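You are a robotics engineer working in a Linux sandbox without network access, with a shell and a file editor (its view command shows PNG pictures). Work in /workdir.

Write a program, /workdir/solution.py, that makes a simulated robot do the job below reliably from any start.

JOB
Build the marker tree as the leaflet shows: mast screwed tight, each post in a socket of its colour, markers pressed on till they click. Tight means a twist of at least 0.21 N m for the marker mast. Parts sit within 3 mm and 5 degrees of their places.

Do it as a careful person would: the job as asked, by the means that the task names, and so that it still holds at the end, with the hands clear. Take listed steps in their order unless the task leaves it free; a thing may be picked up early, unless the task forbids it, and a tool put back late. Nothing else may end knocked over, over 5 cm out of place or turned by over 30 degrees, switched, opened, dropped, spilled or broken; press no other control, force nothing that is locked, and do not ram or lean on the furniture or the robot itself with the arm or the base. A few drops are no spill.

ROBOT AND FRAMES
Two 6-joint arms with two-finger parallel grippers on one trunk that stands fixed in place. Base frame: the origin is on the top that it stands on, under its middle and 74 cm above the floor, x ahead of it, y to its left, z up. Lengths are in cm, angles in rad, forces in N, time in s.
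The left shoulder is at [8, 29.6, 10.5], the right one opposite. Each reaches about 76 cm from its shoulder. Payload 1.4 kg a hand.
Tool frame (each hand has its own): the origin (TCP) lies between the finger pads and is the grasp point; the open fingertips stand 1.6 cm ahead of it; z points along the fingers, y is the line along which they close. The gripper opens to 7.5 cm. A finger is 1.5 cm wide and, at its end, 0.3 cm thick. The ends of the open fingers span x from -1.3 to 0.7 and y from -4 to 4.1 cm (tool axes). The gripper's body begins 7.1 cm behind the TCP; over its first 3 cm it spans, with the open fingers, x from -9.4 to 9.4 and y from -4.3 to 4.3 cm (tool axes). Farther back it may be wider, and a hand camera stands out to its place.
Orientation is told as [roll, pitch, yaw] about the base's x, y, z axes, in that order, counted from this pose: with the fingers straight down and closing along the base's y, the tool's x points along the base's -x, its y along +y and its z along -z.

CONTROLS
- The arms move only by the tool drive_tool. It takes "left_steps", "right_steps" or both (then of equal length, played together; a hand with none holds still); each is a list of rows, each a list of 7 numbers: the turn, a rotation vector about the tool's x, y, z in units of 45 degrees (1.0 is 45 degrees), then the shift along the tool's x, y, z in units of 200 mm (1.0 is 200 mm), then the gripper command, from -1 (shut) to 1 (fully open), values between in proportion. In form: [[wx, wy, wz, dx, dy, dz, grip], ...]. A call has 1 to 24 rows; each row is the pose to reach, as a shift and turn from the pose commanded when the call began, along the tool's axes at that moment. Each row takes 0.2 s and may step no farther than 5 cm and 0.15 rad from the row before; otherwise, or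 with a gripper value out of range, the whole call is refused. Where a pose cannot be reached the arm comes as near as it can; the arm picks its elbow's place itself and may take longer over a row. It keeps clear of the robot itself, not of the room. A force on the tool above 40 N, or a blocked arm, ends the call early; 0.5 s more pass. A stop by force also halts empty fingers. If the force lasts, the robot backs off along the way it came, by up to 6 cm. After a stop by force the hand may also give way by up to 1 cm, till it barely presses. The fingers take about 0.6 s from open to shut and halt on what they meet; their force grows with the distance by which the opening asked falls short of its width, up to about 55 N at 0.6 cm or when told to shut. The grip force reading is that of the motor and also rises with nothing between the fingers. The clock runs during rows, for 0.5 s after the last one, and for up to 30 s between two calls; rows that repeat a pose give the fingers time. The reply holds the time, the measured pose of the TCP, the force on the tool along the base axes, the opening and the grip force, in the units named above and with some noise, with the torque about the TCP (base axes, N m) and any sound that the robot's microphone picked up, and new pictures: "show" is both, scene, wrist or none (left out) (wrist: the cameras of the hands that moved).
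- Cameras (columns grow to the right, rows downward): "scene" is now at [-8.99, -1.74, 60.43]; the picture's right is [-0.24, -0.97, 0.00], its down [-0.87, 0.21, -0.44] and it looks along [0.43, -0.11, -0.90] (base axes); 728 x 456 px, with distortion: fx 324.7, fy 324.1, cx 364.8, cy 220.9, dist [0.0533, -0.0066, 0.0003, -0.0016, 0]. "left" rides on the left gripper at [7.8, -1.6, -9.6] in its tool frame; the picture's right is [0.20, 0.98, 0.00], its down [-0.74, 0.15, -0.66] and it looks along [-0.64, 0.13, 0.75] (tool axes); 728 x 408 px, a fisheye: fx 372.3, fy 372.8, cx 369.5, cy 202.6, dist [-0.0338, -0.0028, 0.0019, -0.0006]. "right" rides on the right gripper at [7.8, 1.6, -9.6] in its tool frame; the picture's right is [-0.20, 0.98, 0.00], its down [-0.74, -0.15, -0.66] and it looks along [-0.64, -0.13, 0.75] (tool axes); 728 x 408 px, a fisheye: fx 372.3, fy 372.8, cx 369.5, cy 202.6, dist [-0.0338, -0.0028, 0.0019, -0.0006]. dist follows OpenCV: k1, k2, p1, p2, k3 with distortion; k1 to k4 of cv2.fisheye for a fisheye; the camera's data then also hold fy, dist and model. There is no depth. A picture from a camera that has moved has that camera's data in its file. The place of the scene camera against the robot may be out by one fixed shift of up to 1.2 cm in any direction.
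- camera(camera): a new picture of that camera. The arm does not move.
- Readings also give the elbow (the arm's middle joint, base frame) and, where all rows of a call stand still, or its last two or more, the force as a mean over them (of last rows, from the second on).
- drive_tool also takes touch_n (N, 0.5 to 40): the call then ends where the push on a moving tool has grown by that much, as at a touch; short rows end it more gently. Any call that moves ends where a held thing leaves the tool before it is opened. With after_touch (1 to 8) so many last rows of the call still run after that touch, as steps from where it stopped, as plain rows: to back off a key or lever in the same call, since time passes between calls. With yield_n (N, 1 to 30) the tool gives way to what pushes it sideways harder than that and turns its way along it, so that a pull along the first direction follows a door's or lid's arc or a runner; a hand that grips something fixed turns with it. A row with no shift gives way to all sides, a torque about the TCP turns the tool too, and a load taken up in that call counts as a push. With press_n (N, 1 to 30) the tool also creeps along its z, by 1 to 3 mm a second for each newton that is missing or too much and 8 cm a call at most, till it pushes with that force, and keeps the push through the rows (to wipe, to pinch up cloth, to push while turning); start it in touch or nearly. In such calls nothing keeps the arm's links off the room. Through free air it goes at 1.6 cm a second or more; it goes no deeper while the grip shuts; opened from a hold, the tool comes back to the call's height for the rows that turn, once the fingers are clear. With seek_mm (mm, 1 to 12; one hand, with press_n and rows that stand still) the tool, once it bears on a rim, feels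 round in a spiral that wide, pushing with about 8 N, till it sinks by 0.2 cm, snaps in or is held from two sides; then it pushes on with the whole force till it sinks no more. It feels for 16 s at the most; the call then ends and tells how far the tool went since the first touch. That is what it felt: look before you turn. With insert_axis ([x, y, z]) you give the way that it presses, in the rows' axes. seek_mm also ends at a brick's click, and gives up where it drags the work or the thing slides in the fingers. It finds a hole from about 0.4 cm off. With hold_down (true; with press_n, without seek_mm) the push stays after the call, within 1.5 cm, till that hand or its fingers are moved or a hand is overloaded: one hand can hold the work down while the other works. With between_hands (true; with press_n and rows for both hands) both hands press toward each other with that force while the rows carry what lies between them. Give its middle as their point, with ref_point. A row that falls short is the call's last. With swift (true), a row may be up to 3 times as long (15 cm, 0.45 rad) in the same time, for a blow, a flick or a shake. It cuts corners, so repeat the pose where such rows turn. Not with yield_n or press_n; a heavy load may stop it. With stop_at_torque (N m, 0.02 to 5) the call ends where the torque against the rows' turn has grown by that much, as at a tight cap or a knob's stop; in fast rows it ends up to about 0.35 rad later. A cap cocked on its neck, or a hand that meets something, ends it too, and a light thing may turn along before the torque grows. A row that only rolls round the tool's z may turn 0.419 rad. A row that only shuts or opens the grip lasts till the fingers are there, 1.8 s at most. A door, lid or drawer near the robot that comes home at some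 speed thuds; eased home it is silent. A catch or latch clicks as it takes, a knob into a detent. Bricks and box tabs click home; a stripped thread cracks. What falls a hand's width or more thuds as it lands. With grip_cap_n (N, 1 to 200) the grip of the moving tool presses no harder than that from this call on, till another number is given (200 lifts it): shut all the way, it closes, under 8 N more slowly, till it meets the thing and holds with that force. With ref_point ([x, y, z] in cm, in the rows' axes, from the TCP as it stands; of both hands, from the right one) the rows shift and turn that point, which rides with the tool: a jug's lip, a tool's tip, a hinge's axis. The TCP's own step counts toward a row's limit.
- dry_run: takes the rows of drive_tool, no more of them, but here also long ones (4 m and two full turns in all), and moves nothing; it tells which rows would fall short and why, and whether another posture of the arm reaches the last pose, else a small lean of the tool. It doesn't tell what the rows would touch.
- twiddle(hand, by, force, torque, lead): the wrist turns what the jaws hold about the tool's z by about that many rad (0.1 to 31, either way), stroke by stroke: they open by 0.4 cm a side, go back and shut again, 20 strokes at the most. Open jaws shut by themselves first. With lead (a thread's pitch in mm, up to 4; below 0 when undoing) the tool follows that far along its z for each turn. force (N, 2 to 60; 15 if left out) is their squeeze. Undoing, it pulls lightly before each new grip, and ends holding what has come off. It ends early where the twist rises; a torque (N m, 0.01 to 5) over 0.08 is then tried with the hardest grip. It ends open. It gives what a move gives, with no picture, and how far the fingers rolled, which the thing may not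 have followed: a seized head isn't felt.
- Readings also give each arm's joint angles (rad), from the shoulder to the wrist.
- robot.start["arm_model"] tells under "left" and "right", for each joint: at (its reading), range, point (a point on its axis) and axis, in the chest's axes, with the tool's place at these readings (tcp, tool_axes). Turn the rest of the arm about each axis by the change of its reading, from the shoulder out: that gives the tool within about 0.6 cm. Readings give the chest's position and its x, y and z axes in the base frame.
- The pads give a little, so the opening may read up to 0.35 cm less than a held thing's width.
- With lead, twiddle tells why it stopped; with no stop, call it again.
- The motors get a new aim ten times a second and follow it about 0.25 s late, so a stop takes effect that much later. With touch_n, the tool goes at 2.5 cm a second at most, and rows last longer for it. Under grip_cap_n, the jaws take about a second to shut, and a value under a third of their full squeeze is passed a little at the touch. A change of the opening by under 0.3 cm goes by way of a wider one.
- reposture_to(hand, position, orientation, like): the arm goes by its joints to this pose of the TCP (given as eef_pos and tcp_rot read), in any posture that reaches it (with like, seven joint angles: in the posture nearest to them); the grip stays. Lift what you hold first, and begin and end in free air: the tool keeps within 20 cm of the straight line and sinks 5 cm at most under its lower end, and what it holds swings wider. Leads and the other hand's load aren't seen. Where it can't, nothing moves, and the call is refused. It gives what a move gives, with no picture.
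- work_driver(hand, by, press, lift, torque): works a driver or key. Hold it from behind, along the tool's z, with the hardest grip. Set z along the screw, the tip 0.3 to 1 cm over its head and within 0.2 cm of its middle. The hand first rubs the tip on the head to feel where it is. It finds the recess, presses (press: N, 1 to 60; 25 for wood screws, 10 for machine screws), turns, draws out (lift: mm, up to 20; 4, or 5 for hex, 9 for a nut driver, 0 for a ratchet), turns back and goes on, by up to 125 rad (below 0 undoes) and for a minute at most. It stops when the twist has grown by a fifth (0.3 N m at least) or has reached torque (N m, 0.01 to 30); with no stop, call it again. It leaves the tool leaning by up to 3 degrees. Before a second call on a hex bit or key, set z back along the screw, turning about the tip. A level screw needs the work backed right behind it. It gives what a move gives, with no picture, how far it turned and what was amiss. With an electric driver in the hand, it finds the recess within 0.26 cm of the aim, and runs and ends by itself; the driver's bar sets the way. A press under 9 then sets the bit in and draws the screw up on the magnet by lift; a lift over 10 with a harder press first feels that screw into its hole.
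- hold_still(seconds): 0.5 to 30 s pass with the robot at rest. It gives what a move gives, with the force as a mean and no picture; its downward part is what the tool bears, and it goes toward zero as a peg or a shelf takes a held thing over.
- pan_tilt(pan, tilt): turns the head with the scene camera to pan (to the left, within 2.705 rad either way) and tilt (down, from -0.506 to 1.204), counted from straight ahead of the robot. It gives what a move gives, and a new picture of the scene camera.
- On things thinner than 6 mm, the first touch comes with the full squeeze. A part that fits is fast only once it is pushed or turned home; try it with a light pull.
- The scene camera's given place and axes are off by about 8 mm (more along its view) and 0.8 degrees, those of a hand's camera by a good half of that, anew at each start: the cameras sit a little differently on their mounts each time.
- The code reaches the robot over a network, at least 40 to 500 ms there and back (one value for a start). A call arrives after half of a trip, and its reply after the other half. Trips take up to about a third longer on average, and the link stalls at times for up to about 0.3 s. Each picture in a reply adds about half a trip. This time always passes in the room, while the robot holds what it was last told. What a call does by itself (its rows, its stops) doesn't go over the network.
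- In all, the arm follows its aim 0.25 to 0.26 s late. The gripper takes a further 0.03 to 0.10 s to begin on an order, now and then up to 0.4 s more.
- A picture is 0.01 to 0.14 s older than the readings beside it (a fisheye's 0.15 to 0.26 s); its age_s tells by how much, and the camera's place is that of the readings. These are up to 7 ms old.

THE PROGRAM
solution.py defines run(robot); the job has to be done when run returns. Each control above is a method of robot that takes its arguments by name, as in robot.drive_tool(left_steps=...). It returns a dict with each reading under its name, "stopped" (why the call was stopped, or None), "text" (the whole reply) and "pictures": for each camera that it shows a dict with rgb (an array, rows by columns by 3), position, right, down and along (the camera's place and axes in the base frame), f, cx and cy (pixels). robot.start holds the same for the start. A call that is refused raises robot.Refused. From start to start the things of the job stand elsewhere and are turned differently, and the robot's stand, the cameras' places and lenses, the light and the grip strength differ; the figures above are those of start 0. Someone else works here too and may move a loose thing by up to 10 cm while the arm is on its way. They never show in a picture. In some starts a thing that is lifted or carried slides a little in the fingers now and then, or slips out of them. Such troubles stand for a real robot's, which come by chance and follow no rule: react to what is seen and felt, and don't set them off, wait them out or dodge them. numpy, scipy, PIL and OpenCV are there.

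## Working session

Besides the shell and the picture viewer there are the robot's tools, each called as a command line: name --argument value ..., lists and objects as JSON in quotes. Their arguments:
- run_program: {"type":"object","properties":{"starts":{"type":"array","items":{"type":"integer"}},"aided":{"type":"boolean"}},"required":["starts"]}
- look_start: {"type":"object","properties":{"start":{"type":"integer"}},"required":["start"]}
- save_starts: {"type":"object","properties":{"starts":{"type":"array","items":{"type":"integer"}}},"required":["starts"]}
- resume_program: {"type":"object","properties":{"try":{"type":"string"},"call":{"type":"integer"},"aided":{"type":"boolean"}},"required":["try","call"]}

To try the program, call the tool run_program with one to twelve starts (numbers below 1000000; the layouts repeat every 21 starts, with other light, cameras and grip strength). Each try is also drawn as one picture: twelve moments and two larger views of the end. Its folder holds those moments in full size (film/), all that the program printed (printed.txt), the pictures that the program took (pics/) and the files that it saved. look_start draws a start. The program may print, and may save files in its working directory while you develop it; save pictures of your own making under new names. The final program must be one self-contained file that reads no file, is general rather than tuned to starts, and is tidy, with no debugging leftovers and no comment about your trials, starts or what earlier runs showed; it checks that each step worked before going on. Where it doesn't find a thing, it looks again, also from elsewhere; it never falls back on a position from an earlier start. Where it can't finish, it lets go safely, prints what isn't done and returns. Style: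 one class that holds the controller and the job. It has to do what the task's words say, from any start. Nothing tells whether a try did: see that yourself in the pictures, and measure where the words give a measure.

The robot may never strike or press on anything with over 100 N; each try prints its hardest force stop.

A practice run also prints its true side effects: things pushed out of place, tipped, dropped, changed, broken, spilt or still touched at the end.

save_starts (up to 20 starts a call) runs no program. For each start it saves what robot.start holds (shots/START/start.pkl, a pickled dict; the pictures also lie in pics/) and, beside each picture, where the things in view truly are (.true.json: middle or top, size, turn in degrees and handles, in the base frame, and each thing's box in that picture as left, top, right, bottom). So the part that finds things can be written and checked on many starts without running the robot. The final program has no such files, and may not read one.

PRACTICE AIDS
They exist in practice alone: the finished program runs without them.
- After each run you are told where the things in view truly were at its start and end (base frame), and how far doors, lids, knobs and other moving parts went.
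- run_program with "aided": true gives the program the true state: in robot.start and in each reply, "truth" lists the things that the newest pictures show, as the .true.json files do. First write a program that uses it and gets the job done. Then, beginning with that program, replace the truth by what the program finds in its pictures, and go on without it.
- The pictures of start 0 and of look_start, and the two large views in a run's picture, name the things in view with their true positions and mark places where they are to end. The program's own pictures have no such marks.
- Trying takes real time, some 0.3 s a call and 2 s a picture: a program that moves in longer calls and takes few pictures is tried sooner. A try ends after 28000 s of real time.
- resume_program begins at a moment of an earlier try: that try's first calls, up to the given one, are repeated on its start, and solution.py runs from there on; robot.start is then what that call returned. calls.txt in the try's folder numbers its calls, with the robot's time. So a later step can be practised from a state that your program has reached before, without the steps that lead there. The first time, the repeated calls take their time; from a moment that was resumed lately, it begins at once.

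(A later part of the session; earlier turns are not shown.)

```bash
cd /workdir/dev; ls -la . src; wc -l src/*.py; cat mk.sh; cat src/10_geometry.py
```

```text
.:
total 19548
drwxr-xr-x 3 agent agent    4096 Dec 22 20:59 .
drwxr-xr-x 7 agent agent    4096 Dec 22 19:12 ..
-rw-r--r-- 1 agent agent 2596438 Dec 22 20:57 a.png
-rw-r--r-- 1 agent agent 1588822 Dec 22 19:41 b.png
-rw-r--r-- 1 agent agent 3286789 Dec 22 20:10 b1.pkl
-rw-r--r-- 1 agent agent    2513 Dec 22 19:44 ba.py
-rw-r--r-- 1 agent agent  358298 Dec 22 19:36 ba_005_start1.pkl
-rw-r--r-- 1 agent agent  353483 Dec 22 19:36 ba_005_start22.pkl
-rw-r--r-- 1 agent agent    4832 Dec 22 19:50 base.py
-rw-r--r-- 1 agent agent  459615 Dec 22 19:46 bb_005_start1.pkl
-rw-r--r-- 1 agent agent  459418 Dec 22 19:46 bb_005_start22.pkl
-rw-r--r-- 1 agent agent     629 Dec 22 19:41 cal1.py
-rw-r--r-- 1 agent agent    1805 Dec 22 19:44 chk.py
-rw-r--r-- 1 agent agent    1625 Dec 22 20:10 dbg.py
-rw-r--r-- 1 agent agent    1328 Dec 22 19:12 e1.py
-rw-r--r-- 1 agent agent    1413 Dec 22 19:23 e2.py
-rw-r--r-- 1 agent agent     862 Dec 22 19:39 e3.py
-rw-r--r-- 1 agent agent    2037 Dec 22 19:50 e4.py
-rw-r--r-- 1 agent agent    1635 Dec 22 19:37 err.py
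-rw-r--r-- 1 agent agent    1677 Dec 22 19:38 err2.py
-rw-r--r-- 1 agent agent  126299 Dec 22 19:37 errdata.pkl
-rw-r--r-- 1 agent agent    3316 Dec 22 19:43 fing.py
-rw-r--r-- 1 agent agent    2947 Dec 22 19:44 geo.py
-rw-r--r-- 1 agent agent    4169 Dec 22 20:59 harness.py
-rw-r--r-- 1 agent agent     951 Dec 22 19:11 kin.py
-rw-r--r-- 1 agent agent     908 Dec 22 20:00 lay.py
-rw-r--r-- 1 agent agent  998990 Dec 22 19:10 leaf.png
-rw-r--r-- 1 agent agent 2689940 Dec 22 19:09 m0.png
-rw-r--r-- 1 agent agent 2707810 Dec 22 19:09 m1.png
-rw-r--r-- 1 agent agent 2721486 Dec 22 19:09 m2.png
-rw-r--r-- 1 agent agent 1425079 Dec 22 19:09 m3.png
-rwxr-xr-x 1 agent agent     120 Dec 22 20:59 mk.sh
-rw-r--r-- 1 agent agent    1018 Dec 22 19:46 o1.txt
-rw-r--r-- 1 agent agent    1022 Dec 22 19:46 o2.txt
-rw-r--r-- 1 agent agent     672 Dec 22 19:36 plot.py
drwxr-xr-x 2 agent agent    4096 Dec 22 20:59 src
-rw-r--r-- 1 agent agent    1627 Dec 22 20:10 t.py
-rw-r--r-- 1 agent agent     739 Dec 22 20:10 t2.py
-rw-r--r-- 1 agent agent    1162 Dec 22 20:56 t3.py
-rw-r--r-- 1 agent agent     992 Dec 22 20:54 t4.py
-rw-r--r-- 1 agent agent    2245 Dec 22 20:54 t5.py
-rw-r--r-- 1 agent agent   75260 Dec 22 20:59 tree.py
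-rw-r--r-- 1 agent agent    8999 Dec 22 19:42 trk.py
-rw-r--r-- 1 agent agent    1801 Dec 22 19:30 vis0.py
-rw-r--r-- 1 agent agent     598 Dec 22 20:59 x1.py

src:
total 96
drwxr-xr-x 2 agent agent  4096 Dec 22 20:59 .
drwxr-xr-x 3 agent agent  4096 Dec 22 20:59 ..
-rw-r--r-- 1 agent agent 11422 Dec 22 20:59 10_geometry.py
-rw-r--r-- 1 agent agent 13477 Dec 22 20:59 20_models.py
-rw-r--r-- 1 agent agent 18222 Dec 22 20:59 30_core.py
-rw-r--r-- 1 agent agent  8771 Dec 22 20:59 40_find.py
-rw-r--r-- 1 agent agent  9847 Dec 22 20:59 50_move.py
-rw-r--r-- 1 agent agent  6407 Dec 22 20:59 60_survey.py
-rw-r--r-- 1 agent agent  7114 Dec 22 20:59 70_job.py
  265 src/10_geometry.py
  245 src/20_models.py
  335 src/30_core.py
  157 src/40_find.py
  174 src/50_move.py
  126 src/60_survey.py
  142 src/70_job.py
 1444 total
#!/bin/bash
cd /workdir/dev; cat src/*.py > tree.py
if [ -n "$1" ]; then cat tree.py harness.py $1 > ../solution.py; fi
"""Builds the marker tree with two arms, their hand cameras and the scene camera.

Lengths are in cm, angles in rad, forces in N, and poses are 4x4 matrices. One Kalman filter holds
the errors of both arms, the mounts of the cameras and the poses of all parts, and is fed by fitting
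the parts' outlines to the pictures. Grasps and paths are planned against that estimate.
"""
from types import SimpleNamespace as Record

import cv2
import numpy as np
from scipy.linalg import block_diag
from scipy.spatial.distance import cdist
from scipy.spatial.transform import Rotation

UP = np.array([0.0, 0.0, 1.0])
DOWN = np.diag([-1.0, 1.0, -1.0, 1.0])


# ---------------------------------------------------------------- poses

def frame(position=(0, 0, 0), turn=(0, 0, 0)):
    """Pose (or poses) from a position and a rotation vector."""
    position, turn = np.broadcast_arrays(np.asarray(position, float), np.asarray(turn, float))
    pose = np.zeros(position.shape[:-1] + (4, 4))
    rotation = Rotation.from_rotvec(turn.reshape(-1, 3).copy()).as_matrix()
    pose[..., :3, :3] = rotation.reshape(pose.shape[:-2] + (3, 3))
    pose[..., :3, 3] = position
    pose[..., 3, 3] = 1
    return pose


def spin(angle, axis=UP):
    return frame(turn=np.multiply.outer(angle, axis))


def lift(height):
    return frame(np.multiply.outer(height, UP))


def twist(pose):
    """Position and rotation vector of a pose (or poses), side by side."""
    turn = Rotation.from_matrix(pose[..., :3, :3].reshape(-1, 3, 3)).as_rotvec()
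    return np.concatenate([pose[..., :3, 3], turn.reshape(pose.shape[:-2] + (3,))], -1)


def inverse(pose):
    return np.linalg.inv(pose)


def apply(pose, points):
    return points @ np.swapaxes(pose[..., :3, :3], -1, -2) + pose[..., None, :3, 3]


def adjoint(pose):
    """Carries a small motion from the axes of a pose into those of its parent."""
    rotation = pose[:3, :3]
    return np.block([[rotation, np.cross(pose[:3, 3], rotation.T).T], [np.zeros((3, 3)), rotation]])


def norm(vectors):
    return np.linalg.norm(vectors, axis=-1)


def unit(vectors):
    return vectors / (norm(vectors)[..., None] + 1e-12)


def swing(source, target):
    """The shortest rotation that takes one direction to another."""
    axis = np.cross(source, target)
    angle = np.arctan2(norm(axis), np.sum(source * target, -1))
    return frame(turn=unit(axis + [1e-9, 0, 0]) * angle[..., None])


def tilt(pose):
    return np.arccos(np.clip(pose[2, 2], -1, 1))


def ease(count):
    """Shares of a way that start and end gently."""
    return (1 - np.cos(np.pi * np.arange(1, count + 1) / count)) / 2


# ---------------------------------------------------------------- arms

JOINT_LOW = np.array([-2.583, -1.536, 0.035, -1.536, 0.035, -2.059])
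JOINT_HIGH = np.array([3.019, 2.059, 3.054, 1.536, 3.107, 2.059])
STIFFNESS = np.array([8000, 8000, 8000, 1000, 1000, 1000])  # N cm per rad
BACKLASH = np.array([0.0017, 0, 0, 0, 0.001, 0.0004])
SAG = np.array([0.007, -0.001, 0.015, 0.0105])
WRIST_TO_TCP = np.array([4.4, 0, 16.63])


def links(side, q):
    """Poses of the six links and of the tool; side is 1 for the right arm and -1 for the left."""
    origins = [(6, -30 * side, 10.5), (2, 0, 0), (0, 0, 26.4), (-6, 0, 24.5), (0, 0, 7.4), (0, 0, 0)]
    angles = q - [0, 0, 0, 0, np.pi / 2, 0]
    poses = [np.eye(4)]
    for joint, (origin, axis) in enumerate(zip(origins, joint_axes(side))):
        poses.append(poses[-1] @ frame(origin, angles[..., joint, None] * axis))
    return poses[1:] + [poses[-1] @ frame(WRIST_TO_TCP)]


def joint_axes(side):
    return np.array([(0, 0, side), (0, 1, 0), (0, 1, 0), (0, 1, 0), (side, 0, 0), (0, 0, side)], float)


def joint_twists(side, q):
    """How each joint moves space: columns of velocity at the origin and rate of turn."""
    poses = np.array(links(side, q)[:6])
    axes = np.einsum("jab,jb->ja", poses[:, :3, :3], joint_axes(side))
    return np.hstack([np.cross(poses[:, :3, 3], axes), axes]).T


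def solve_arm(side, tool):
    """Joint angles for a tool pose (or poses); NaN where it is too far."""
    wrist = tool[..., :3, 3] - tool[..., :3, :3] @ WRIST_TO_TCP - [6, -30 * side, 10.5]
    heading = np.arctan2(wrist[..., 1], wrist[..., 0])
    rest = spin(-heading) @ tool
    pitch = np.arctan2(rest[..., 0, 2], rest[..., 2, 2]) % (2 * np.pi)
    bend = -np.arcsin(np.clip(rest[..., 1, 2], -1, 1))
    roll = np.arctan2(rest[..., 1, 0], rest[..., 1, 1])
    out = np.hypot(wrist[..., 0], wrist[..., 1]) - 2 - 7.4 * np.sin(pitch)
    high = wrist[..., 2] - 7.4 * np.cos(pitch)
    upper, lower = 26.4, np.hypot(6, 24.5)
    cosine = (out ** 2 + high ** 2 - upper ** 2 - lower ** 2) / (2 * upper * lower)
    elbow = np.arccos(np.where(abs(cosine) < 1, cosine, np.nan))
    q2 = np.arctan2(out, high) - np.arctan2(lower * np.sin(elbow), upper + lower * cosine)
    q3 = elbow + np.arctan2(6, 24.5)
    return np.stack([side * heading, q2, q3, pitch - q2 - q3, np.pi / 2 + side * bend, side * roll], -1)


def error_terms(q):
    """Maps six joint offsets, four sags and six passing errors to the errors of the joints."""
    pitch = np.cumsum(q[..., 1:4], -1) - [0, 0.24, 0]
    load = np.concatenate([np.sin(pitch), np.cos(q[..., 4:5])], -1)
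    same = np.broadcast_to(np.eye(6), q.shape[:-1] + (6, 6))
    return np.concatenate([same, np.eye(6)[:, 1:5] * load[..., None, :], same], -1)


def joint_room(q):
    """Angle left to the nearest joint limit, stretched elbow or wrist over the shoulder."""
    pitch = np.cumsum(q[..., 1:4], -1)
    out = 2 + np.sin(pitch) @ [26.4, 24.5, 7.4] - 6 * np.cos(pitch[..., 1])
    room = np.minimum(q - JOINT_LOW, JOINT_HIGH - q).min(-1)
    room = np.minimum.reduce([room, (q[..., 2] - 0.45) / 2, (out - 7) / 20, 1.3 - abs(q[..., 4] - np.pi / 2)])
    return np.nan_to_num(room, nan=-1.0)


# ---------------------------------------------------------------- solids

def cylinder(material, radius, low, high, x=0.0, y=0.0):
    return Record(kind="cylinder", material=material, radius=radius, half=(high - low) / 2,
                  centre=np.array([x, y, (low + high) / 2]))


def ball(material, radius, centre):
    return Record(kind="ball", material=material, radius=radius, centre=np.array(centre, float))


def prism(material, bottom, top, pose=np.eye(4)):
    """Convex solid between two level rectangles, each given as x0, x1, y0, y1, z."""
    corners = np.array([[(x0, y0, z), (x1, y0, z), (x1, y1, z), (x0, y1, z)] for x0, x1, y0, y1, z in (bottom, top)])
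    low, high = apply(pose, corners)
    sides = unit(np.cross(np.roll(low, -1, 0) - low, high - low))
    normals = np.vstack([sides, -pose[:3, 2], pose[:3, 2]])
    return Record(kind="prism", material=material, low=low, high=high, normals=normals,
                  offsets=np.sum(normals * np.vstack([low, low[0], high[0]]), 1))


def box(material, x0, x1, y0, y1, low, high, pose=np.eye(4)):
    return prism(material, (x0, x1, y0, y1, low), (x0, x1, y0, y1, high), pose)


def chain(start, end, count):
    """A row of beads, each given as x, y, z, radius."""
    return np.linspace(start, end, count)


def beads_of(solid):
    """Spheres that roughly make up a solid."""
    if solid.kind == "ball":
        return np.r_[solid.centre, solid.radius][None]
    if solid.kind == "cylinder":
        reach = max(solid.half - solid.radius, 0) * UP
        count = 1 + int(np.ceil(2 * reach[2] / max(solid.radius, 0.6)))
        return chain(np.r_[solid.centre - reach, solid.radius], np.r_[solid.centre + reach, solid.radius], count)
    corners = np.stack([solid.low, solid.high])
    start, end = corners[:, [0, 3]].mean((0, 1)), corners[:, [1, 2]].mean((0, 1))
    radius = norm(solid.high[3] - solid.low[0]) / 2
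    return chain(np.r_[start, radius], np.r_[end, radius], 2 + int(norm(end - start) / 1.5))


def shape(*solids):
    beads = np.vstack([beads_of(solid) for solid in solids])
    centre = (beads[:, :3].min(0) + beads[:, :3].max(0)) / 2
    return Record(solids=solids, beads=beads, centre=centre,
                  radius=np.max(norm(beads[:, :3] - centre) + 1.42 * beads[:, 3]))


def distance(solid, points):
    """Distance of points from a solid, negative inside; a little short near a prism's edges."""
    if solid.kind == "prism":
        return (points @ solid.normals.T - solid.offsets).max(-1)
    points = points - solid.centre
    if solid.kind == "ball":
        return norm(points) - solid.radius
    out, high = norm(points[..., :2]) - solid.radius, abs(points[..., 2]) - solid.half
    return np.hypot(np.maximum(out, 0), np.maximum(high, 0)) + np.minimum(np.maximum(out, high), 0)


def first_hit(solid, eye, rays):
    """How far each unit ray from eye goes before it meets a solid."""
    with np.errstate(all="ignore"):
        if solid.kind == "prism":
            slope = rays @ solid.normals.T
            cross = (solid.offsets - solid.normals @ eye) / slope
            near, far = np.where(slope < 0, cross, -np.inf).max(-1), np.where(slope >= 0, cross, np.inf).min(-1)
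        else:
            eye, axes = eye - solid.centre, 3 if solid.kind == "ball" else 2
            a, b = np.sum(rays[..., :axes] ** 2, -1), rays[..., :axes] @ eye[:axes]
            root = np.sqrt(b * b - a * (eye[:axes] @ eye[:axes] - solid.radius ** 2))
            near, far = (-b - root) / a, (root - b) / a
            if solid.kind == "cylinder":
                middle, span = -eye[2] / rays[..., 2], solid.half / abs(rays[..., 2])
                near, far = np.maximum(near, middle - span), np.minimum(far, middle + span)
        return np.where((near > 0) & (near < far), near, np.inf)


def outline(solid, eye, step):
    """Middles and vectors of short pieces of the edges that a solid may show to eye."""
    def split(length):
        count = int(np.clip(length / step, 8, 40))
        return (np.arange(count)[:, None] + 0.5) / count, count

    def segment(start, end):
        share, count = split(norm(end - start))
        return np.stack([start + share * (end - start), np.tile((end - start) / count, (count, 1))])

    def circle(centre, u, v):
        share, count = split(2 * np.pi * max(norm(u), 3 * step))
        cos, sin = np.cos(2 * np.pi * share), np.sin(2 * np.pi * share)
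        return np.stack([centre + cos * u + sin * v, (cos * v - sin * u) * 2 * np.pi / count])

    if solid.kind == "prism":
        low, high = solid.low, solid.high
        ends = zip(np.vstack([low, high, low]), np.vstack([np.roll(low, 1, 0), np.roll(high, 1, 0), high]))
        return np.hstack([segment(start, end) for start, end in ends])
    sight, radius = eye - solid.centre, solid.radius
    across = unit(np.cross(sight + [1e-6, 0, 0], UP))
    if solid.kind == "ball":
        ratio = min(radius / norm(sight), 1)
        rim = radius * np.sqrt(1 - ratio ** 2)
        return circle(solid.centre + sight * ratio ** 2, rim * across, rim * np.cross(unit(sight), across))
    toward, half = np.cross(UP, across), solid.half * UP
    pieces = [circle(solid.centre + half, radius * across, radius * toward)]
    if solid.half > 0.02:
        ratio = radius / max(norm(sight[:2]), radius)
        pieces.append(circle(solid.centre - half, radius * across, radius * toward))
        for side in (-1, 1):
            middle = solid.centre + radius * (ratio * toward + side * np.sqrt(1 - ratio ** 2) * across)
            pieces.append(segment(middle - half, middle + half))
    return np.hstack(pieces)
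```

```bash
cd /workdir/dev; cat src/20_models.py src/30_core.py
```

```text
# ---------------------------------------------------------------- the things of the job

POST_LENGTH = {"red": 5.5, "yellow": 7.5, "blue": 9.7}
COLOURS = ["red", "blue", "yellow"] * 2  # round the spider and along the rack
ARM_ANGLES = np.arange(6) * np.pi / 3 + [0, 0.0375, -0.0322, 0.0525, -0.0375, 0.0307]
SOCKETS = np.c_[np.cos(ARM_ANGLES), np.sin(ARM_ANGLES)] * np.c_[[8.376, 5.993, 7.812, 6.626, 8.012, 5.781]]
CUPS = np.c_[(np.arange(6) - 2.5) * 4.9, np.zeros(6)]
PIN_LENGTH = 0.72


def spider_shape():
    solids = [cylinder("black", 2.1, 0, 1.12), box("gap", -0.69, 0.69, -0.69, 0.69, 1.12, 1.125)]
    for colour, angle, socket in zip(COLOURS, ARM_ANGLES, SOCKETS):
        solids += [box("black", 1.9, norm(socket) - 0.5, -0.58, 0.58, 0, 0.8, spin(angle)),
                   cylinder("black", 0.92, 0, 0.37, *socket), cylinder(colour, 0.926, 0.37, 1.8, *socket),
                   cylinder("hole", 0.39, 1.8, 1.805, *socket)]
    return shape(*solids)


def pin_solids(length):
    shoulder = length - PIN_LENGTH
    return cylinder("steel", 0.48, shoulder - 0.19, shoulder), cylinder("steel", 0.2, shoulder, length - 0.1)


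def post_shape(colour):
    length = POST_LENGTH[colour]
    return shape(cylinder("plug", 0.33, 0, 1.42), cylinder(colour, 0.614, 1.42, 3.69),
                 cylinder("black", 0.305, 3.69, length - PIN_LENGTH - 0.19), *pin_solids(length))


SHAPES = {
    "base": shape(box("steel", -3.46, 3.46, -3.46, 3.46, 0, 0.78), cylinder("steel", 1.6, 0.78, 2.3),
                  box("steel", -0.65, 0.65, -0.65, 0.65, 2.3, 3.1), cylinder("steel", 0.38, 3.1, 5.13),
                  *[cylinder("black", 0.31, 0.78, 0.8, x, y) for x in (-2.6, 2.6) for y in (-2.6, 2.6)]),
    "rack": shape(box("wood", -13.83, 13.94, -7.67, 1.67, 0, 0.585),
                  *[cylinder("wood", 0.99, 0.585, 2.04, x) for x, _ in CUPS],
                  *[cylinder("plug", 0.15, 0.585, 1.2, x, -6) for x, _ in CUPS]),
    "block": shape(box("wood", -5, 5, -2, 2, 0, 0.585)),
    "leaflet": shape(prism("white", (-21, 21, -9.65, 9.65, 0), (-21, 21, 3.6, 3.9, 26.5))),
    "spider": spider_shape(),
    "collar": shape(cylinder("white", 1.495, 0, 0.87), cylinder("hole", 0.43, 0.87, 0.875),
                    cylinder("hole", 0.43, -0.005, 0)),
    "mast": shape(cylinder("green", 1.02, 0, 0.47), cylinder("green", 1.375, 0.47, 1.64),
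                  cylinder("green", 0.755, 1.64, 2.39), cylinder("black", 0.356, 2.39, 9.8), *pin_solids(10.7)),
    **{colour + " post": post_shape(colour) for colour in POST_LENGTH},
    "small marker": shape(ball("grey", 0.954, (0, 0, 1.075)), cylinder("black", 0.567, 0, 0.4)),
    "large marker": shape(ball("grey", 1.397, (0, 0, 1.556)), cylinder("black", 0.6, 0, 0.4)),
}


def ring(radius, height, count=12):
    return spin(np.arange(count) * 2 * np.pi / count)[:, :3, 0] * radius + height * UP


def grid(xs, ys, zs):
    return np.stack(np.meshgrid(xs, ys, zs, indexing="ij"), -1).reshape(-1, 3).astype(float)


def border(x0, x1, y0, y1):
    return np.vstack([grid(np.linspace(x0, x1, 6), (y0, y1), 0), grid((x0, x1), np.linspace(y0, y1, 5)[1:-1], 0)])


def coloured(places, heights):
    return {colour: np.array([(*place, z) for place, own in zip(places, COLOURS) if own == colour for z in heights])
            for colour in POST_LENGTH}


PROBES = {  # points of each thing by the hue that a picture shows there; a search starts from the first hue
    "base": {"pale": grid((-3, -1.5, 0, 1.5, 3), (-3, -1.5, 0, 1.5, 3), 0.78), "table": border(-4.6, 4.6, -4.6, 4.6)},
    "rack": {**coloured(CUPS, (3.0, 3.8)), "wood": grid(np.linspace(-13, 13, 9), (-7, -5, -3), 0.585)},
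    "block": {"wood": grid((-4.4, -2, 0, 2, 4.4), (-1.4, 0, 1.4), 0.585), "table": border(-6, 6, -3, 3)},
    "leaflet": {"pale": np.array([(x, 0.506 * z - 9.65, z) for x in np.linspace(-20, 20, 11) for z in (0.7, 2, 6, 14)]),
                "table": np.vstack([grid(np.linspace(-22, 22, 12), (-11, -13), 0), grid((-22.5, 22.5), (-10, -9), 0)])},
    "spider": {**coloured(SOCKETS, (1.0, 1.6)), "black": np.c_[np.vstack([SOCKETS * 0.4, SOCKETS * 0.6]), np.full(12, 0.6)]},
    "collar": {"pale": ring(1.05, 0.8), "ground": ring(2.3, 0.4)},
    "mast": {"green": ring(0.9, 1.1), "black": grid(0, 0, np.linspace(4, 9, 6))},
    **{colour + " post": {colour: grid(0, 0, (1.9, 2.3, 2.7, 3.1)), "not table": grid(0, 0, np.linspace(0.4, length - 0.8, 9))}
       for colour, length in POST_LENGTH.items()},
    "small marker": {"pale": np.vstack([ring(0.45, 1.3, 6), ring(0, 1.1, 1)]), "ground": ring(1.75, 1.075)},
    "large marker": {"pale": np.vstack([ring(0.95, 1.8, 8), ring(0, 1.6, 1)]), "ground": ring(2.4, 1.556)},
}
LYING = {"mast": frame((0, 0, 1.5), (0, np.radians(96), 0)),
         **{colour + " post": frame((0, 0, 0.63), (0, np.radians(90.5), 0)) for colour in POST_LENGTH}}

# How each part is held and mounted: width between the pads, heights on its axis at which it may be held,
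# the lowest height that a fingertip may reach, how far it slides onto its seat, and the push that seats it.
HANDLING = {
    "spider": Record(width=1.16, heights=[0.5], lowest=0.15, travel=2.85, push=6),
    "collar": Record(width=2.99, heights=[0.55], lowest=0.17, travel=1.72, push=4),
    "mast": Record(width=0.71, heights=[6.2], lowest=2.7, travel=0.85, push=4),
    **{colour + " post": Record(width=1.23, heights=[3.15], lowest=1.85, travel=1.43, push=14) for colour in POST_LENGTH},
    "small marker": Record(width=1.91, heights=[1.075], lowest=0.25, travel=PIN_LENGTH, push=18),
    "large marker": Record(width=2.79, heights=[1.556], lowest=0.25, travel=PIN_LENGTH, push=18),
}
LEANS = np.radians([-25, -12, 0, 12, 22, 30, 37, 44])
YAWS = np.radians(np.arange(0, 360, 15))

# ---------------------------------------------------------------- the robot's own shape

FINGER_TIP = 1.55
FINGER_SECTIONS = np.array([  # z, from x, to x, inner y, outer y beyond half the opening
    (1.46, -0.53, 0.64, 0.0, 0.28), (-1.21, -2.89, 0.64, 0.07, 0.757), (-5.5, -6.15, 0.67, 0.34, 2.52)])
COLUMN = shape(cylinder("robot", 5.2, 0, 1.6), cylinder("robot", 3.8, 0, 9),
               prism("robot", (-2.5, 2.5, -2.5, 2.5, 6), (-18, -13, -2.5, 2.5, 54)))
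FOOT = shape(box("robot", -3.6, 3.6, -10.2, 10.2, 0, 0.6), cylinder("robot", 4.2, 0, 6))


def finger_shape(width):
    solids = []
    for side in (-1, 1):
        cuts = [(x0, x1, *sorted(side * (width / 2 + np.array(ys))), z) for z, x0, x1, *ys in FINGER_SECTIONS]
        solids += [prism("black", cuts[1], cuts[0]), prism("black", cuts[2], cuts[1])]
    reach = max(width / 2 + 2.7, 4.3)
    return shape(*solids, box("robot", -9.4, 0.7, -reach, reach, -9, -5.6))


def finger_beads(width):
    rows = [chain((-0.53, width / 2 + 0.14, FINGER_TIP - 0.02, 0.02), (0.64, width / 2 + 0.14, FINGER_TIP - 0.02, 0.02), 2)]
    for z in (1.25, 0.65, 0, -0.7, -1.5, -2.5, -3.6, -4.9):
        x0, x1, inner, outer = (np.interp(-z, -FINGER_SECTIONS[:, 0], c) for c in FINGER_SECTIONS[:, 1:].T)
        y, radius = (width + inner + outer) / 2, (outer - inner) / 2 + 0.06
        rows.append(chain((x0 + radius, y, z, radius), (x1 - radius, y, z, radius), 3 if z > 0.3 else 5))
    return np.vstack(rows + [row * [1, -1, 1, 1] for row in rows])


def hand_beads(side, width):
    """The gripper's body and camera, in the tool's axes."""
    reach = max(width / 2 + 2.7, 4.3) - 1.5
    rail = [chain((x, -reach, -7.4, 1.8), (x, reach, -7.4, 1.8), 5) for x in (-0.9, -3.4, -5.9, -8.3)]
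    return np.vstack(rail + [chain((-4.4, 0, -10, 3.4), (-4.4, 0, -16.6, 3.6), 4),
                             chain((0, 0, -10.5, 1.5), (5.5, 1.1 * side, -11, 1.5), 4),
                             [(8.6, 1.8 * side, -10.5, 2.4)]])


LINK_BEADS = {  # by link, in its own axes
    0: np.array([(1, 0, -1, 6.2)]),
    1: np.vstack([chain((0, 0, 5, 4.3), (0, 0, 22, 4.3), 5), [(0, 0, 26.4, 5.2)]]),
    2: np.vstack([chain((-4, 0, 3, 5), (-6, 0, 20, 3.8), 6), [(-6, 0, 24.5, 4.3), (-6, 0, -1.5, 4.5)]]),
    3: np.array([(0, 0, 4, 3.8), (-4.2, 0, 7.4, 3.4), (-6.8, 0, 7.2, 3.4), (-4.5, 0, 3, 3.2)]),
}

# ---------------------------------------------------------------- pictures

MATERIALS = {  # colours once the table is balanced to its own; None for what has no sure colour
    "table": (88, 113, 132), "red": (135, 42, 38), "yellow": (165, 140, 38), "blue": (46, 68, 130),
    "green": (48, 95, 54), "black": (48, 48, 48), "wood": (163, 140, 100), "steel": (132, 132, 132),
    "grey": (132, 132, 132), "white": (180, 180, 178), "hole": (15, 15, 15), "gap": None, "plug": None,
    "robot": None}
MATERIAL_INDEX = {name: index for index, name in enumerate(MATERIALS)}


def contrast(first, second):
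    """Colour direction of an edge between two materials, with little weight on their shading."""
    if MATERIALS[first] is None or MATERIALS[second] is None:
        return np.zeros(3)
    change = np.subtract(MATERIALS[second], MATERIALS[first], dtype=float)
    hue = change - change.mean()
    if norm(hue) > 25:
        change = hue + change.mean() * (0 if {first, second} & {"steel", "grey", "white"} else 0.35)
    return unit(change) * (norm(change) > 25)


CONTRAST = np.array([[contrast(first, second) for second in MATERIALS] for first in MATERIALS])


def project(lens, points):
    """Pixels of points in the camera's axes."""
    k = lens.dist
    if lens.fisheye:
        out = norm(points[..., :2]) + 1e-12
        angle = np.arctan2(out, points[..., 2])
        flat = points[..., :2] * (angle * np.polyval([k[3], k[2], k[1], k[0], 1], angle ** 2) / out)[..., None]
    else:
        x, y = np.moveaxis(points[..., :2] / np.maximum(points[..., 2:], 0.3 * norm(points)[..., None]), -1, 0)
        r2 = x * x + y * y
        gain = np.polyval([k[4], k[1], k[0], 1], r2)
        flat = np.stack([x * gain + 2 * k[2] * x * y + k[3] * (r2 + 2 * x * x),
                         y * gain + 2 * k[3] * x * y + k[2] * (r2 + 2 * y * y)], -1)
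    return flat * lens.focal + lens.centre


def unproject(lens, pixels):
    """Unit rays of pixels in the camera's axes."""
    flat = ((np.asarray(pixels, float) - lens.centre) / lens.focal).reshape(-1, 1, 2)
    undistort = cv2.fisheye.undistortPoints if lens.fisheye else cv2.undistortPoints
    flat = undistort(flat, np.eye(3), lens.dist).reshape(-1, 2)
    return unit(np.c_[flat, np.ones(len(flat))])


def in_picture(lens, points, border=6):
    pixels = project(lens, points)
    inside = np.all((pixels > border) & (pixels < lens.size - 1 - border), -1)
    return inside & (unit(points)[..., 2] > 0.5)


def pixel_values(image, pixels):
    """Values at the nearest pixels."""
    height, width = image.shape[:2]
    column, row = np.moveaxis(np.clip(pixels + 0.5, 0, [width - 1, height - 1]).astype(int), -1, 0)
    return image.reshape(height * width, *image.shape[2:])[row * width + column]


def balanced(rgb):
    """The picture with its colours scaled so that the table has its usual one."""
    pixels = rgb.reshape(-1, 3)[::7].astype(np.float32)
    red, green, blue = pixels.T
    table = pixels[(blue > 1.22 * red) & (green > 1.08 * red) & (blue > 1.05 * green) & (blue > 50)]
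    gain = MATERIALS["table"] / np.median(table, 0) if len(table) > 500 else np.ones(3)
    return rgb * gain.astype(np.float32)


def hues(image):
    """Masks of the hues by which things are looked for."""
    red, green, blue = cv2.split(cv2.GaussianBlur(image, (0, 0), 0.6))
    total = red + green + blue + 15
    warm, leafy = (red - blue) / total, (green - (red + blue) / 2) / total
    bluish = (abs(warm + 0.125) < 0.055) & (abs(leafy - 0.005) < 0.025) & (total > 150)
    sums = cv2.blur(np.dstack([total * bluish, bluish]).astype(np.float32), (41, 41))
    light = total * (sums[..., 1] + 0.01) / (sums[..., 0] + 0.01 * sum(MATERIALS["table"]))
    masks = {"red": (leafy < -0.06) & (warm > 0.15), "yellow": (leafy > 0.06) & (warm > 0.15),
             "blue": (leafy < -0.02) & (warm < -0.1), "green": (leafy > 0.11) & (warm < 0.1),
             "wood": (abs(warm - 0.17) < 0.09) & (abs(leafy - 0.03) < 0.03),
             "pale": (abs(warm) < 0.065) & (abs(leafy) < 0.03) & (light > 0.82),
             "black": (light < 0.75) & (abs(leafy) < 0.06), "table": bluish & (light > 0.6)}
    return {**masks, "not table": ~masks["table"], "ground": masks["table"] | masks["wood"]}


def nearest_edges(image, pixels, normals, contrasts, reach):
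    """Offset along each normal to the best edge of the expected contrast, and its strength from 0 to 1."""
    offsets = np.arange(-reach - 1.5, reach + 1.51, 0.5)
    line = pixels[:, None] + offsets[:, None] * normals[:, None]
    along = normals[:, None, ::-1] * [-0.7, 0.7]
    colours = sum(cv2.remap(image, (line + side * along).astype(np.float32), None, cv2.INTER_CUBIC,
                            borderMode=cv2.BORDER_REPLICATE) for side in (-1, 0, 1)) / 3
    profile = np.einsum("noc,nc->no", colours, contrasts)
    rise = profile[:, 4:] - profile[:, :-4]
    before, here, after, offsets = rise[:, :-2], rise[:, 1:-1], rise[:, 2:], offsets[3:-3]
    score = np.where((here >= before) & (here > after), here, 0) * np.exp(-(offsets / (reach + 0.7)) ** 2)
    best = np.arange(len(score)), score.argmax(1)
    bend = np.minimum(before[best] - 2 * here[best] + after[best], -1e-6)
    found = (score[best] > 0) & (here[best] > 7)
    offset = offsets[best[1]] + 0.25 * (before[best] - after[best]) / bend
    return np.where(found, offset, 0), np.where(found, np.minimum(here[best] / 25, 1), 0)


class TreeBuilder:
    """The controller and the job."""

    def __init__(self, robot):
        self.robot = robot
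        self.random = np.random.default_rng(0)
        self.cov = np.zeros((0, 0))
        self.bodies = []
        self.sounds = ""
        self.floor = 0.0
        self.wall = None
        self.cells = grid(np.arange(-40, 100, 2), np.arange(-90, 91, 2), 0)
        self.on_table = np.zeros(len(self.cells), bool)
        self.unseen = np.ones(len(self.cells))
        self.stand = self.add_body("column", COLUMN, spread=[0.6, 0.6, 0.6, 0, 0, 0])
        self.head = self.add_body("head", parent=self.stand)
        self.cameras = {"scene": self.add_body("scene", parent=self.head, spread=[0.6, 0.6, 1.0] + [0.015] * 3)}
        self.hands = [self.add_hand("left", -1), self.add_hand("right", 1)]
        self.base, self.rack, self.leaflet, self.block, self.spider, self.collar, self.mast, self.large = (
            self.add_part(kind) for kind in
            ("base", "rack", "leaflet", "block", "spider", "collar", "mast", "large marker"))
        self.posts = [self.add_part(colour + " post") for colour in COLOURS]
        self.markers = [self.add_part("small marker") for _ in COLOURS]
        self.parts = [self.spider, self.collar, self.mast, *self.posts, *self.markers, self.large]
        self.read(robot.start)

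    # ------------------------------------------------------------ the estimate

    def add_body(self, name, form=None, parent=None, pose=np.eye(4), spread=np.zeros(6)):
        """A frame in the filter, with a pose in its parent and an error in its own axes."""
< truncated lines 276-309 >
..."]).as_rotvec()
        return frame(reply[name + "_eef_pos"], turn) @ DOWN

    @staticmethod
    def given_pose(picture):
        axes = np.array([picture["right"], picture["down"], picture["along"]]).T
        return frame(picture["position"], Rotation.from_matrix(axes).as_rotvec())

    def true_joints(self, hand, q):
        return q + error_terms(q) @ hand.errors + hand.slack

    def foot_shift(self, hand):
        return hand.parent.pose @ inverse(hand.home)

    def tool_at(self, hand, q):
        """Where the tool truly is at these joint readings."""
        return self.foot_shift(hand) @ links(hand.side, self.true_joints(hand, q))[-1]

    def joints_for(self, hand, tool):
        """The joint readings at which the tool truly has this pose."""
        q = solve_arm(hand.side, inverse(self.foot_shift(hand)) @ tool)
        return 2 * q - self.true_joints(hand, q - hand.errors[:6]) - hand.errors[:6]

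    def world(self, body):
        return np.eye(4) if body is None else self.world(body.parent) @ body.pose

    def motion(self, body):
        """How the body moves, as a twist about the origin, with each number in the filter."""
        if body is None:
            return np.zeros((6, len(self.cov)))
        motion = self.motion(body.parent)
        if body.errors is None:
            motion[:, body.slot] = adjoint(self.world(body))
        else:
            twists = joint_twists(body.side, self.true_joints(body, body.q))
            motion[:, body.slot] = adjoint(self.foot_shift(body)) @ twists @ error_terms(body.q)
        return motion

    def relative(self, reference, body):
        """The body's pose in the reference, and how it moves in its own axes with the filter's numbers."""
        pose = self.world(body)
        motion = adjoint(inverse(pose)) @ (self.motion(body) - self.motion(reference))
        return inverse(self.world(reference)) @ pose, motion

    def update_hand(self, hand):
        hand.pose = inverse(hand.home) @ links(hand.side, self.true_joints(hand, hand.q))[-1]

    def nudge(self, step):
        """Moves the whole estimate by a step in the filter's numbers."""
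        rigid = [body for body in self.bodies if body.errors is None]
        steps = np.array([step[body.slot] for body in rigid])
        for body, change in zip(rigid, frame(steps[:, :3], steps[:, 3:])):
            body.pose = body.pose @ change
        for hand in self.hands:
            hand.errors = hand.errors + step[hand.slot]
            self.update_hand(hand)

    def snapshot(self):
        return self.cov.copy(), [(b.parent, b.pose, b.errors, b.known) for b in self.bodies]

    def restore(self, snapshot):
        self.cov = snapshot[0].copy()
        for body, state in zip(self.bodies, snapshot[1]):
            body.parent, body.pose, body.errors, body.known = state

    def loosen(self, body, spread, axes=None):
        """Adds doubt to a body's pose, given in the axes of a world pose or else in its own."""
        carry = np.eye(6) if axes is None else adjoint(inverse(self.world(body)) @ axes)
        self.cov[body.slot, body.slot] += carry @ np.diag(np.square(spread)) @ carry.T

    def put(self, body, parent, pose, spread, axes=None):
        """Replaces all that was known of a body's pose."""
        body.parent, body.pose, body.known = parent, pose, True
        self.cov[body.slot] = self.cov[:, body.slot] = 0
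        self.loosen(body, spread, axes)

    def attach(self, body, parent):
        """Lets a body ride on another parent from now on."""
        body.pose, motion = self.relative(parent, body)
        body.parent = parent
        self.cov[body.slot] = motion @ self.cov
        self.cov[:, body.slot] = self.cov @ motion.T

    def impose(self, body, reference, spread, pose=None, axes=None):
        """Tells the filter that a body has this pose in a reference, or else the one it seems to have.
        The spread is in the axes of a world pose or else in its own; an infinite one leaves that axis open."""
        now, motion = self.relative(reference, body)
        told = np.isfinite(spread)
        carry = (np.eye(6) if axes is None else adjoint(inverse(axes) @ self.world(body)))[told]
        motion, miss = carry @ motion, carry @ twist(inverse(now) @ (now if pose is None else pose))
        gain = self.cov @ motion.T @ inverse(motion @ self.cov @ motion.T + np.diag(np.square(spread)[told]))
        self.nudge(gain @ miss)
        self.cov -= gain @ motion @ self.cov
        self.cov = (self.cov + self.cov.T) / 2

    # ------------------------------------------------------------ talking to the robot

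    def call(self, control, **arguments):
        reply = getattr(self.robot, control)(**arguments)
        if "left_eef_pos" in reply:
            self.read(reply)
        return reply

    def read(self, reply):
        self.sounds += reply.get("text", "").lower()
        for hand in self.hands:
            q = solve_arm(hand.side, self.read_tool(reply, hand.name))
            hand.slack = np.clip(hand.slack - (q - hand.q), -BACKLASH, BACKLASH)
            travel = abs(q - hand.q).max()
            kept = np.exp(-travel / 0.5) * (0.85 if travel > 0.002 else 1)
            passing = slice(hand.slot.stop - 6, hand.slot.stop)
            self.cov[passing] *= kept
            self.cov[:, passing] *= kept
            self.cov[passing, passing] += (1 - kept ** 2) * np.diag(self.passing_error() ** 2)
            hand.errors = hand.errors * np.r_[np.ones(10), np.full(6, kept)]
            hand.q, hand.width = q, reply[hand.name + "_gripper_width"]
            hand.force = np.array(reply[hand.name + "_force"])
            hand.torque = np.array(reply[hand.name + "_torque"])
            hand.fingers.shape = finger_shape(max(hand.width, 0))
            self.update_hand(hand)

    def view_of(self, name, picture):
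        if name == "scene":
            self.head.pose = self.given_pose(picture)
        image = balanced(picture["rgb"])
        smooth = cv2.GaussianBlur(image, (0, 0), 1.5)
        slopes = np.dstack([cv2.Sobel(smooth, cv2.CV_32F, 1, 0), cv2.Sobel(smooth, cv2.CV_32F, 0, 1)]) / 8
        camera = self.cameras[name]
        camera.lens = Record(focal=np.array([picture["f"], picture["fy"]]), size=np.array(image.shape[1::-1]),
                             centre=np.array([picture["cx"], picture["cy"]]), dist=np.array(picture["dist"], float),
                             fisheye=picture["model"] == "fisheye")
        return Record(camera=camera, lens=camera.lens, image=image, slopes=slopes, hues=hues(image), scores={})

    def picture(self, name):
        return self.view_of(name, self.call("camera", camera=name)["pictures"][name])

    # ------------------------------------------------------------ fitting outlines

    def arm_beads(self, hand, q, width):
        """World beads (x, y, z, radius) of the links, the hand and the fingers at joint readings."""
        poses = links(hand.side, self.true_joints(hand, q))
        groups = [(poses[link], beads) for link, beads in LINK_BEADS.items()]
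        groups += [(poses[-1], hand_beads(hand.side, width)), (poses[-1], finger_beads(width))]
        return [self.moved_beads(self.foot_shift(hand) @ pose, beads) for pose, beads in groups]

    @staticmethod
    def moved_beads(pose, beads):
        centres = apply(pose, beads[:, :3])
        return np.concatenate([centres, np.broadcast_to(beads[:, 3:], centres.shape[:-1] + (1,))], -1)

    def cast(self, camera, rays):
        """Depth, material and body number of what rays in the camera's axes should meet; else the table."""
        pose = self.world(camera)
        eye, rays = pose[:3, 3], rays @ pose[:3, :3].T
        depth, material, owner = np.full(len(rays), np.inf), np.zeros(len(rays), int), np.full(len(rays), -1)
        for hand in self.hands:
            groups = self.arm_beads(hand, hand.q, hand.width)[:3 if hand.camera is camera else 5]
            beads = np.vstack(groups)
            along = rays @ (beads[:, :3] - eye).T
            hit = (along > 0) & (norm(beads[:, :3] - eye) ** 2 - along ** 2 < beads[:, 3] ** 2)
            depth = np.minimum(depth, np.where(hit, along - beads[:, 3], np.inf).min(1))
        material[np.isfinite(depth)] = MATERIAL_INDEX["robot"]
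        for body in self.bodies:
            if body.shape is None or not body.known:
                continue
            back = inverse(self.world(body))
            start = apply(back, eye)[0]
            sight, turned = body.shape.centre - start, rays @ back[:3, :3].T
            near = np.flatnonzero(sight @ sight - (turned @ sight) ** 2 < body.shape.radius ** 2)
            for solid in body.shape.solids if len(near) else ():
                reach = first_hit(solid, start, turned[near])
                closer = reach < depth[near]
                hit = near[closer]
                depth[hit], material[hit], owner[hit] = reach[closer], MATERIAL_INDEX[solid.material], body.number
        return depth, material, owner

    def edges(self, view, body):
        """The pieces of a body's outline that the picture should show clearly, or None if too few."""
        pose, motion = self.relative(view.camera, body)
        lens, centre = view.lens, apply(pose, body.shape.centre)[0]
        if centre[2] < -body.shape.radius:
            return None
        eye, step = inverse(pose)[:3, 3], 4 * norm(centre) / lens.focal[0]
        local, pieces = np.hstack([outline(solid, eye, step) for solid in body.shape.solids])
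        points, pieces = apply(pose, local), pieces @ pose[:3, :3].T
        across = np.cross(unit(points), unit(pieces))
        keep = in_picture(lens, points) & (norm(across) > 0.2)
        if keep.sum() < 10:
            return None
        local, points, pieces, across = local[keep], points[keep], pieces[keep], unit(across[keep])
        aside = np.array([-1.5, -0.15, 0.15, 1.5])[:, None, None] * across / lens.focal[0]
        depth, material, owner = (a.reshape(4, -1) for a in self.cast(view.camera, unit(unit(points) + aside).reshape(-1, 3)))
        contrasts = CONTRAST[material[0], material[3]]
        keep = ((material[0] == material[1]) & (material[2] == material[3]) & contrasts.any(1)
                & (depth[1:3].min(0) > norm(points) - 0.4) & (owner[1:3] == body.number).any(0))
        if keep.sum() < 10:
            return None
        local, points, pieces, across = local[keep], points[keep], pieces[keep], across[keep]
        pixels = project(lens, points)
        flow = np.stack([project(lens, points + 1e-3 * axis) - pixels for axis in pose[:3, :3].T], -1) / 1e-3
        along = project(lens, points + pieces) - pixels
        normals = unit(along[:, ::-1] * [-1, 1])
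        normals *= np.sign(np.sum((project(lens, points + 0.01 * across) - pixels) * normals, 1))[:, None]
        mine = owner[:, keep] == body.number
        return Record(pixels=pixels, normals=normals, contrasts=contrasts[keep], motion=motion, range=norm(centre),
                      share=np.minimum(norm(along) / 4, 1), outward=mine[1].astype(float) - mine[2],
                      flow=np.concatenate([flow, np.cross(local[:, None], flow)], -1))

    def rough_fit(self, view, edges, modes):
        """Tries many poses within the doubt; gives the best one as weights of the modes."""
        some = self.random.permutation(len(edges.pixels))[:100]
        flow = edges.flow[some] @ edges.motion @ modes
        across = np.einsum("na,nak->nk", edges.normals[some], flow)
        variances, axes = np.linalg.eigh(across.T @ across / len(some))
        wide = variances > 0.6 ** 2
        if not wide.any():
            return np.zeros(modes.shape[1])
        count = int(min(3 * np.prod(1 + 1.5 * np.sqrt(variances[wide])), 40000))
        trials = unit(self.random.normal(size=(count, wide.sum())))
        trials = 3.5 * trials * self.random.random((count, 1)) ** (1 / wide.sum()) @ axes[:, wide].T
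        expected = (edges.normals[some, :, None] * edges.contrasts[some, None]).reshape(-1, 6).astype(np.float32)

        def merit(weights):
            pixels = edges.pixels[some] + (weights @ flow.reshape(-1, flow.shape[-1]).T).reshape(len(weights), -1, 2)
            rise = np.einsum("tnc,nc->tn", pixel_values(view.slopes, pixels), expected)
            return np.clip(rise, -4, 8).mean(1) - 0.04 * norm(weights) ** 2

        for jitter in (2.0, 1.0, 0.0):
            merits = np.concatenate([merit(part) for part in np.array_split(trials, 1 + len(trials) // 3000)])
            best = trials[np.argsort(-merits)[:10]]
            noise = self.random.normal(size=(20, *best.shape[:1], wide.sum())) * np.minimum(jitter / np.sqrt(variances[wide]), 0.5)
            trials = np.vstack([best, *(best + noise @ axes[:, wide].T)])
        return best[0]

    def fit(self, view, body, least=0.55):
        """Fits a body to the picture. Gives the share of its outline that was found, or None if it is
        out of view. The estimate changes only if that share is high enough."""
        edges = self.edges(view, body)
        if edges is None:
            return None
        before = self.snapshot()
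        variances, axes = np.linalg.eigh(edges.motion @ self.cov @ edges.motion.T)
        real = variances > 1e-10
        modes = self.cov @ edges.motion.T @ axes[:, real] / np.sqrt(variances[real])
        count = modes.shape[1]
        weights = np.r_[self.rough_fit(view, edges, modes), np.zeros(7)]
        self.nudge(modes @ weights[:count])
        for reach in (4, 2):
            edges = self.edges(view, body)
            if edges is None:
                self.restore(before)
                return None
            offsets, strength = nearest_edges(view.image, edges.pixels, edges.normals, edges.contrasts, reach)
            slope = np.einsum("na,nak->nk", edges.normals, edges.flow)
            model_error = np.r_[np.full(3, 0.01 + 0.0005 * edges.range), np.full(3, 0.002)]
            rows = np.c_[slope @ edges.motion @ modes, slope * model_error, 0.3 * edges.outward]
            start = weights[:count].copy()
            target = offsets + rows[:, :count] @ start
            for scale in reach * np.array([0.8, 0.5, 0.35, 0.3, 0.3]):
                trust = edges.share * strength / (1 + ((target - rows @ weights) / scale) ** 2) ** 2 / 0.8 ** 2
                information = rows.T @ (rows * trust[:, None]) + np.eye(count + 7)
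                weights = np.linalg.solve(information, rows.T @ (trust * target))
            self.nudge(modes @ (weights[:count] - start))
        score = np.average((abs(target - rows @ weights) < 1) & (strength > 0), weights=edges.share)
        view.scores[body.number] = score
        if score < least or norm(weights[:count]) > 5.5:
            self.restore(before)
            return min(score, least - 0.01)
        self.cov -= modes @ (np.eye(count) - inverse(information)[:count, :count]) @ modes.T
        self.cov = (self.cov + self.cov.T) / 2
        return score
```

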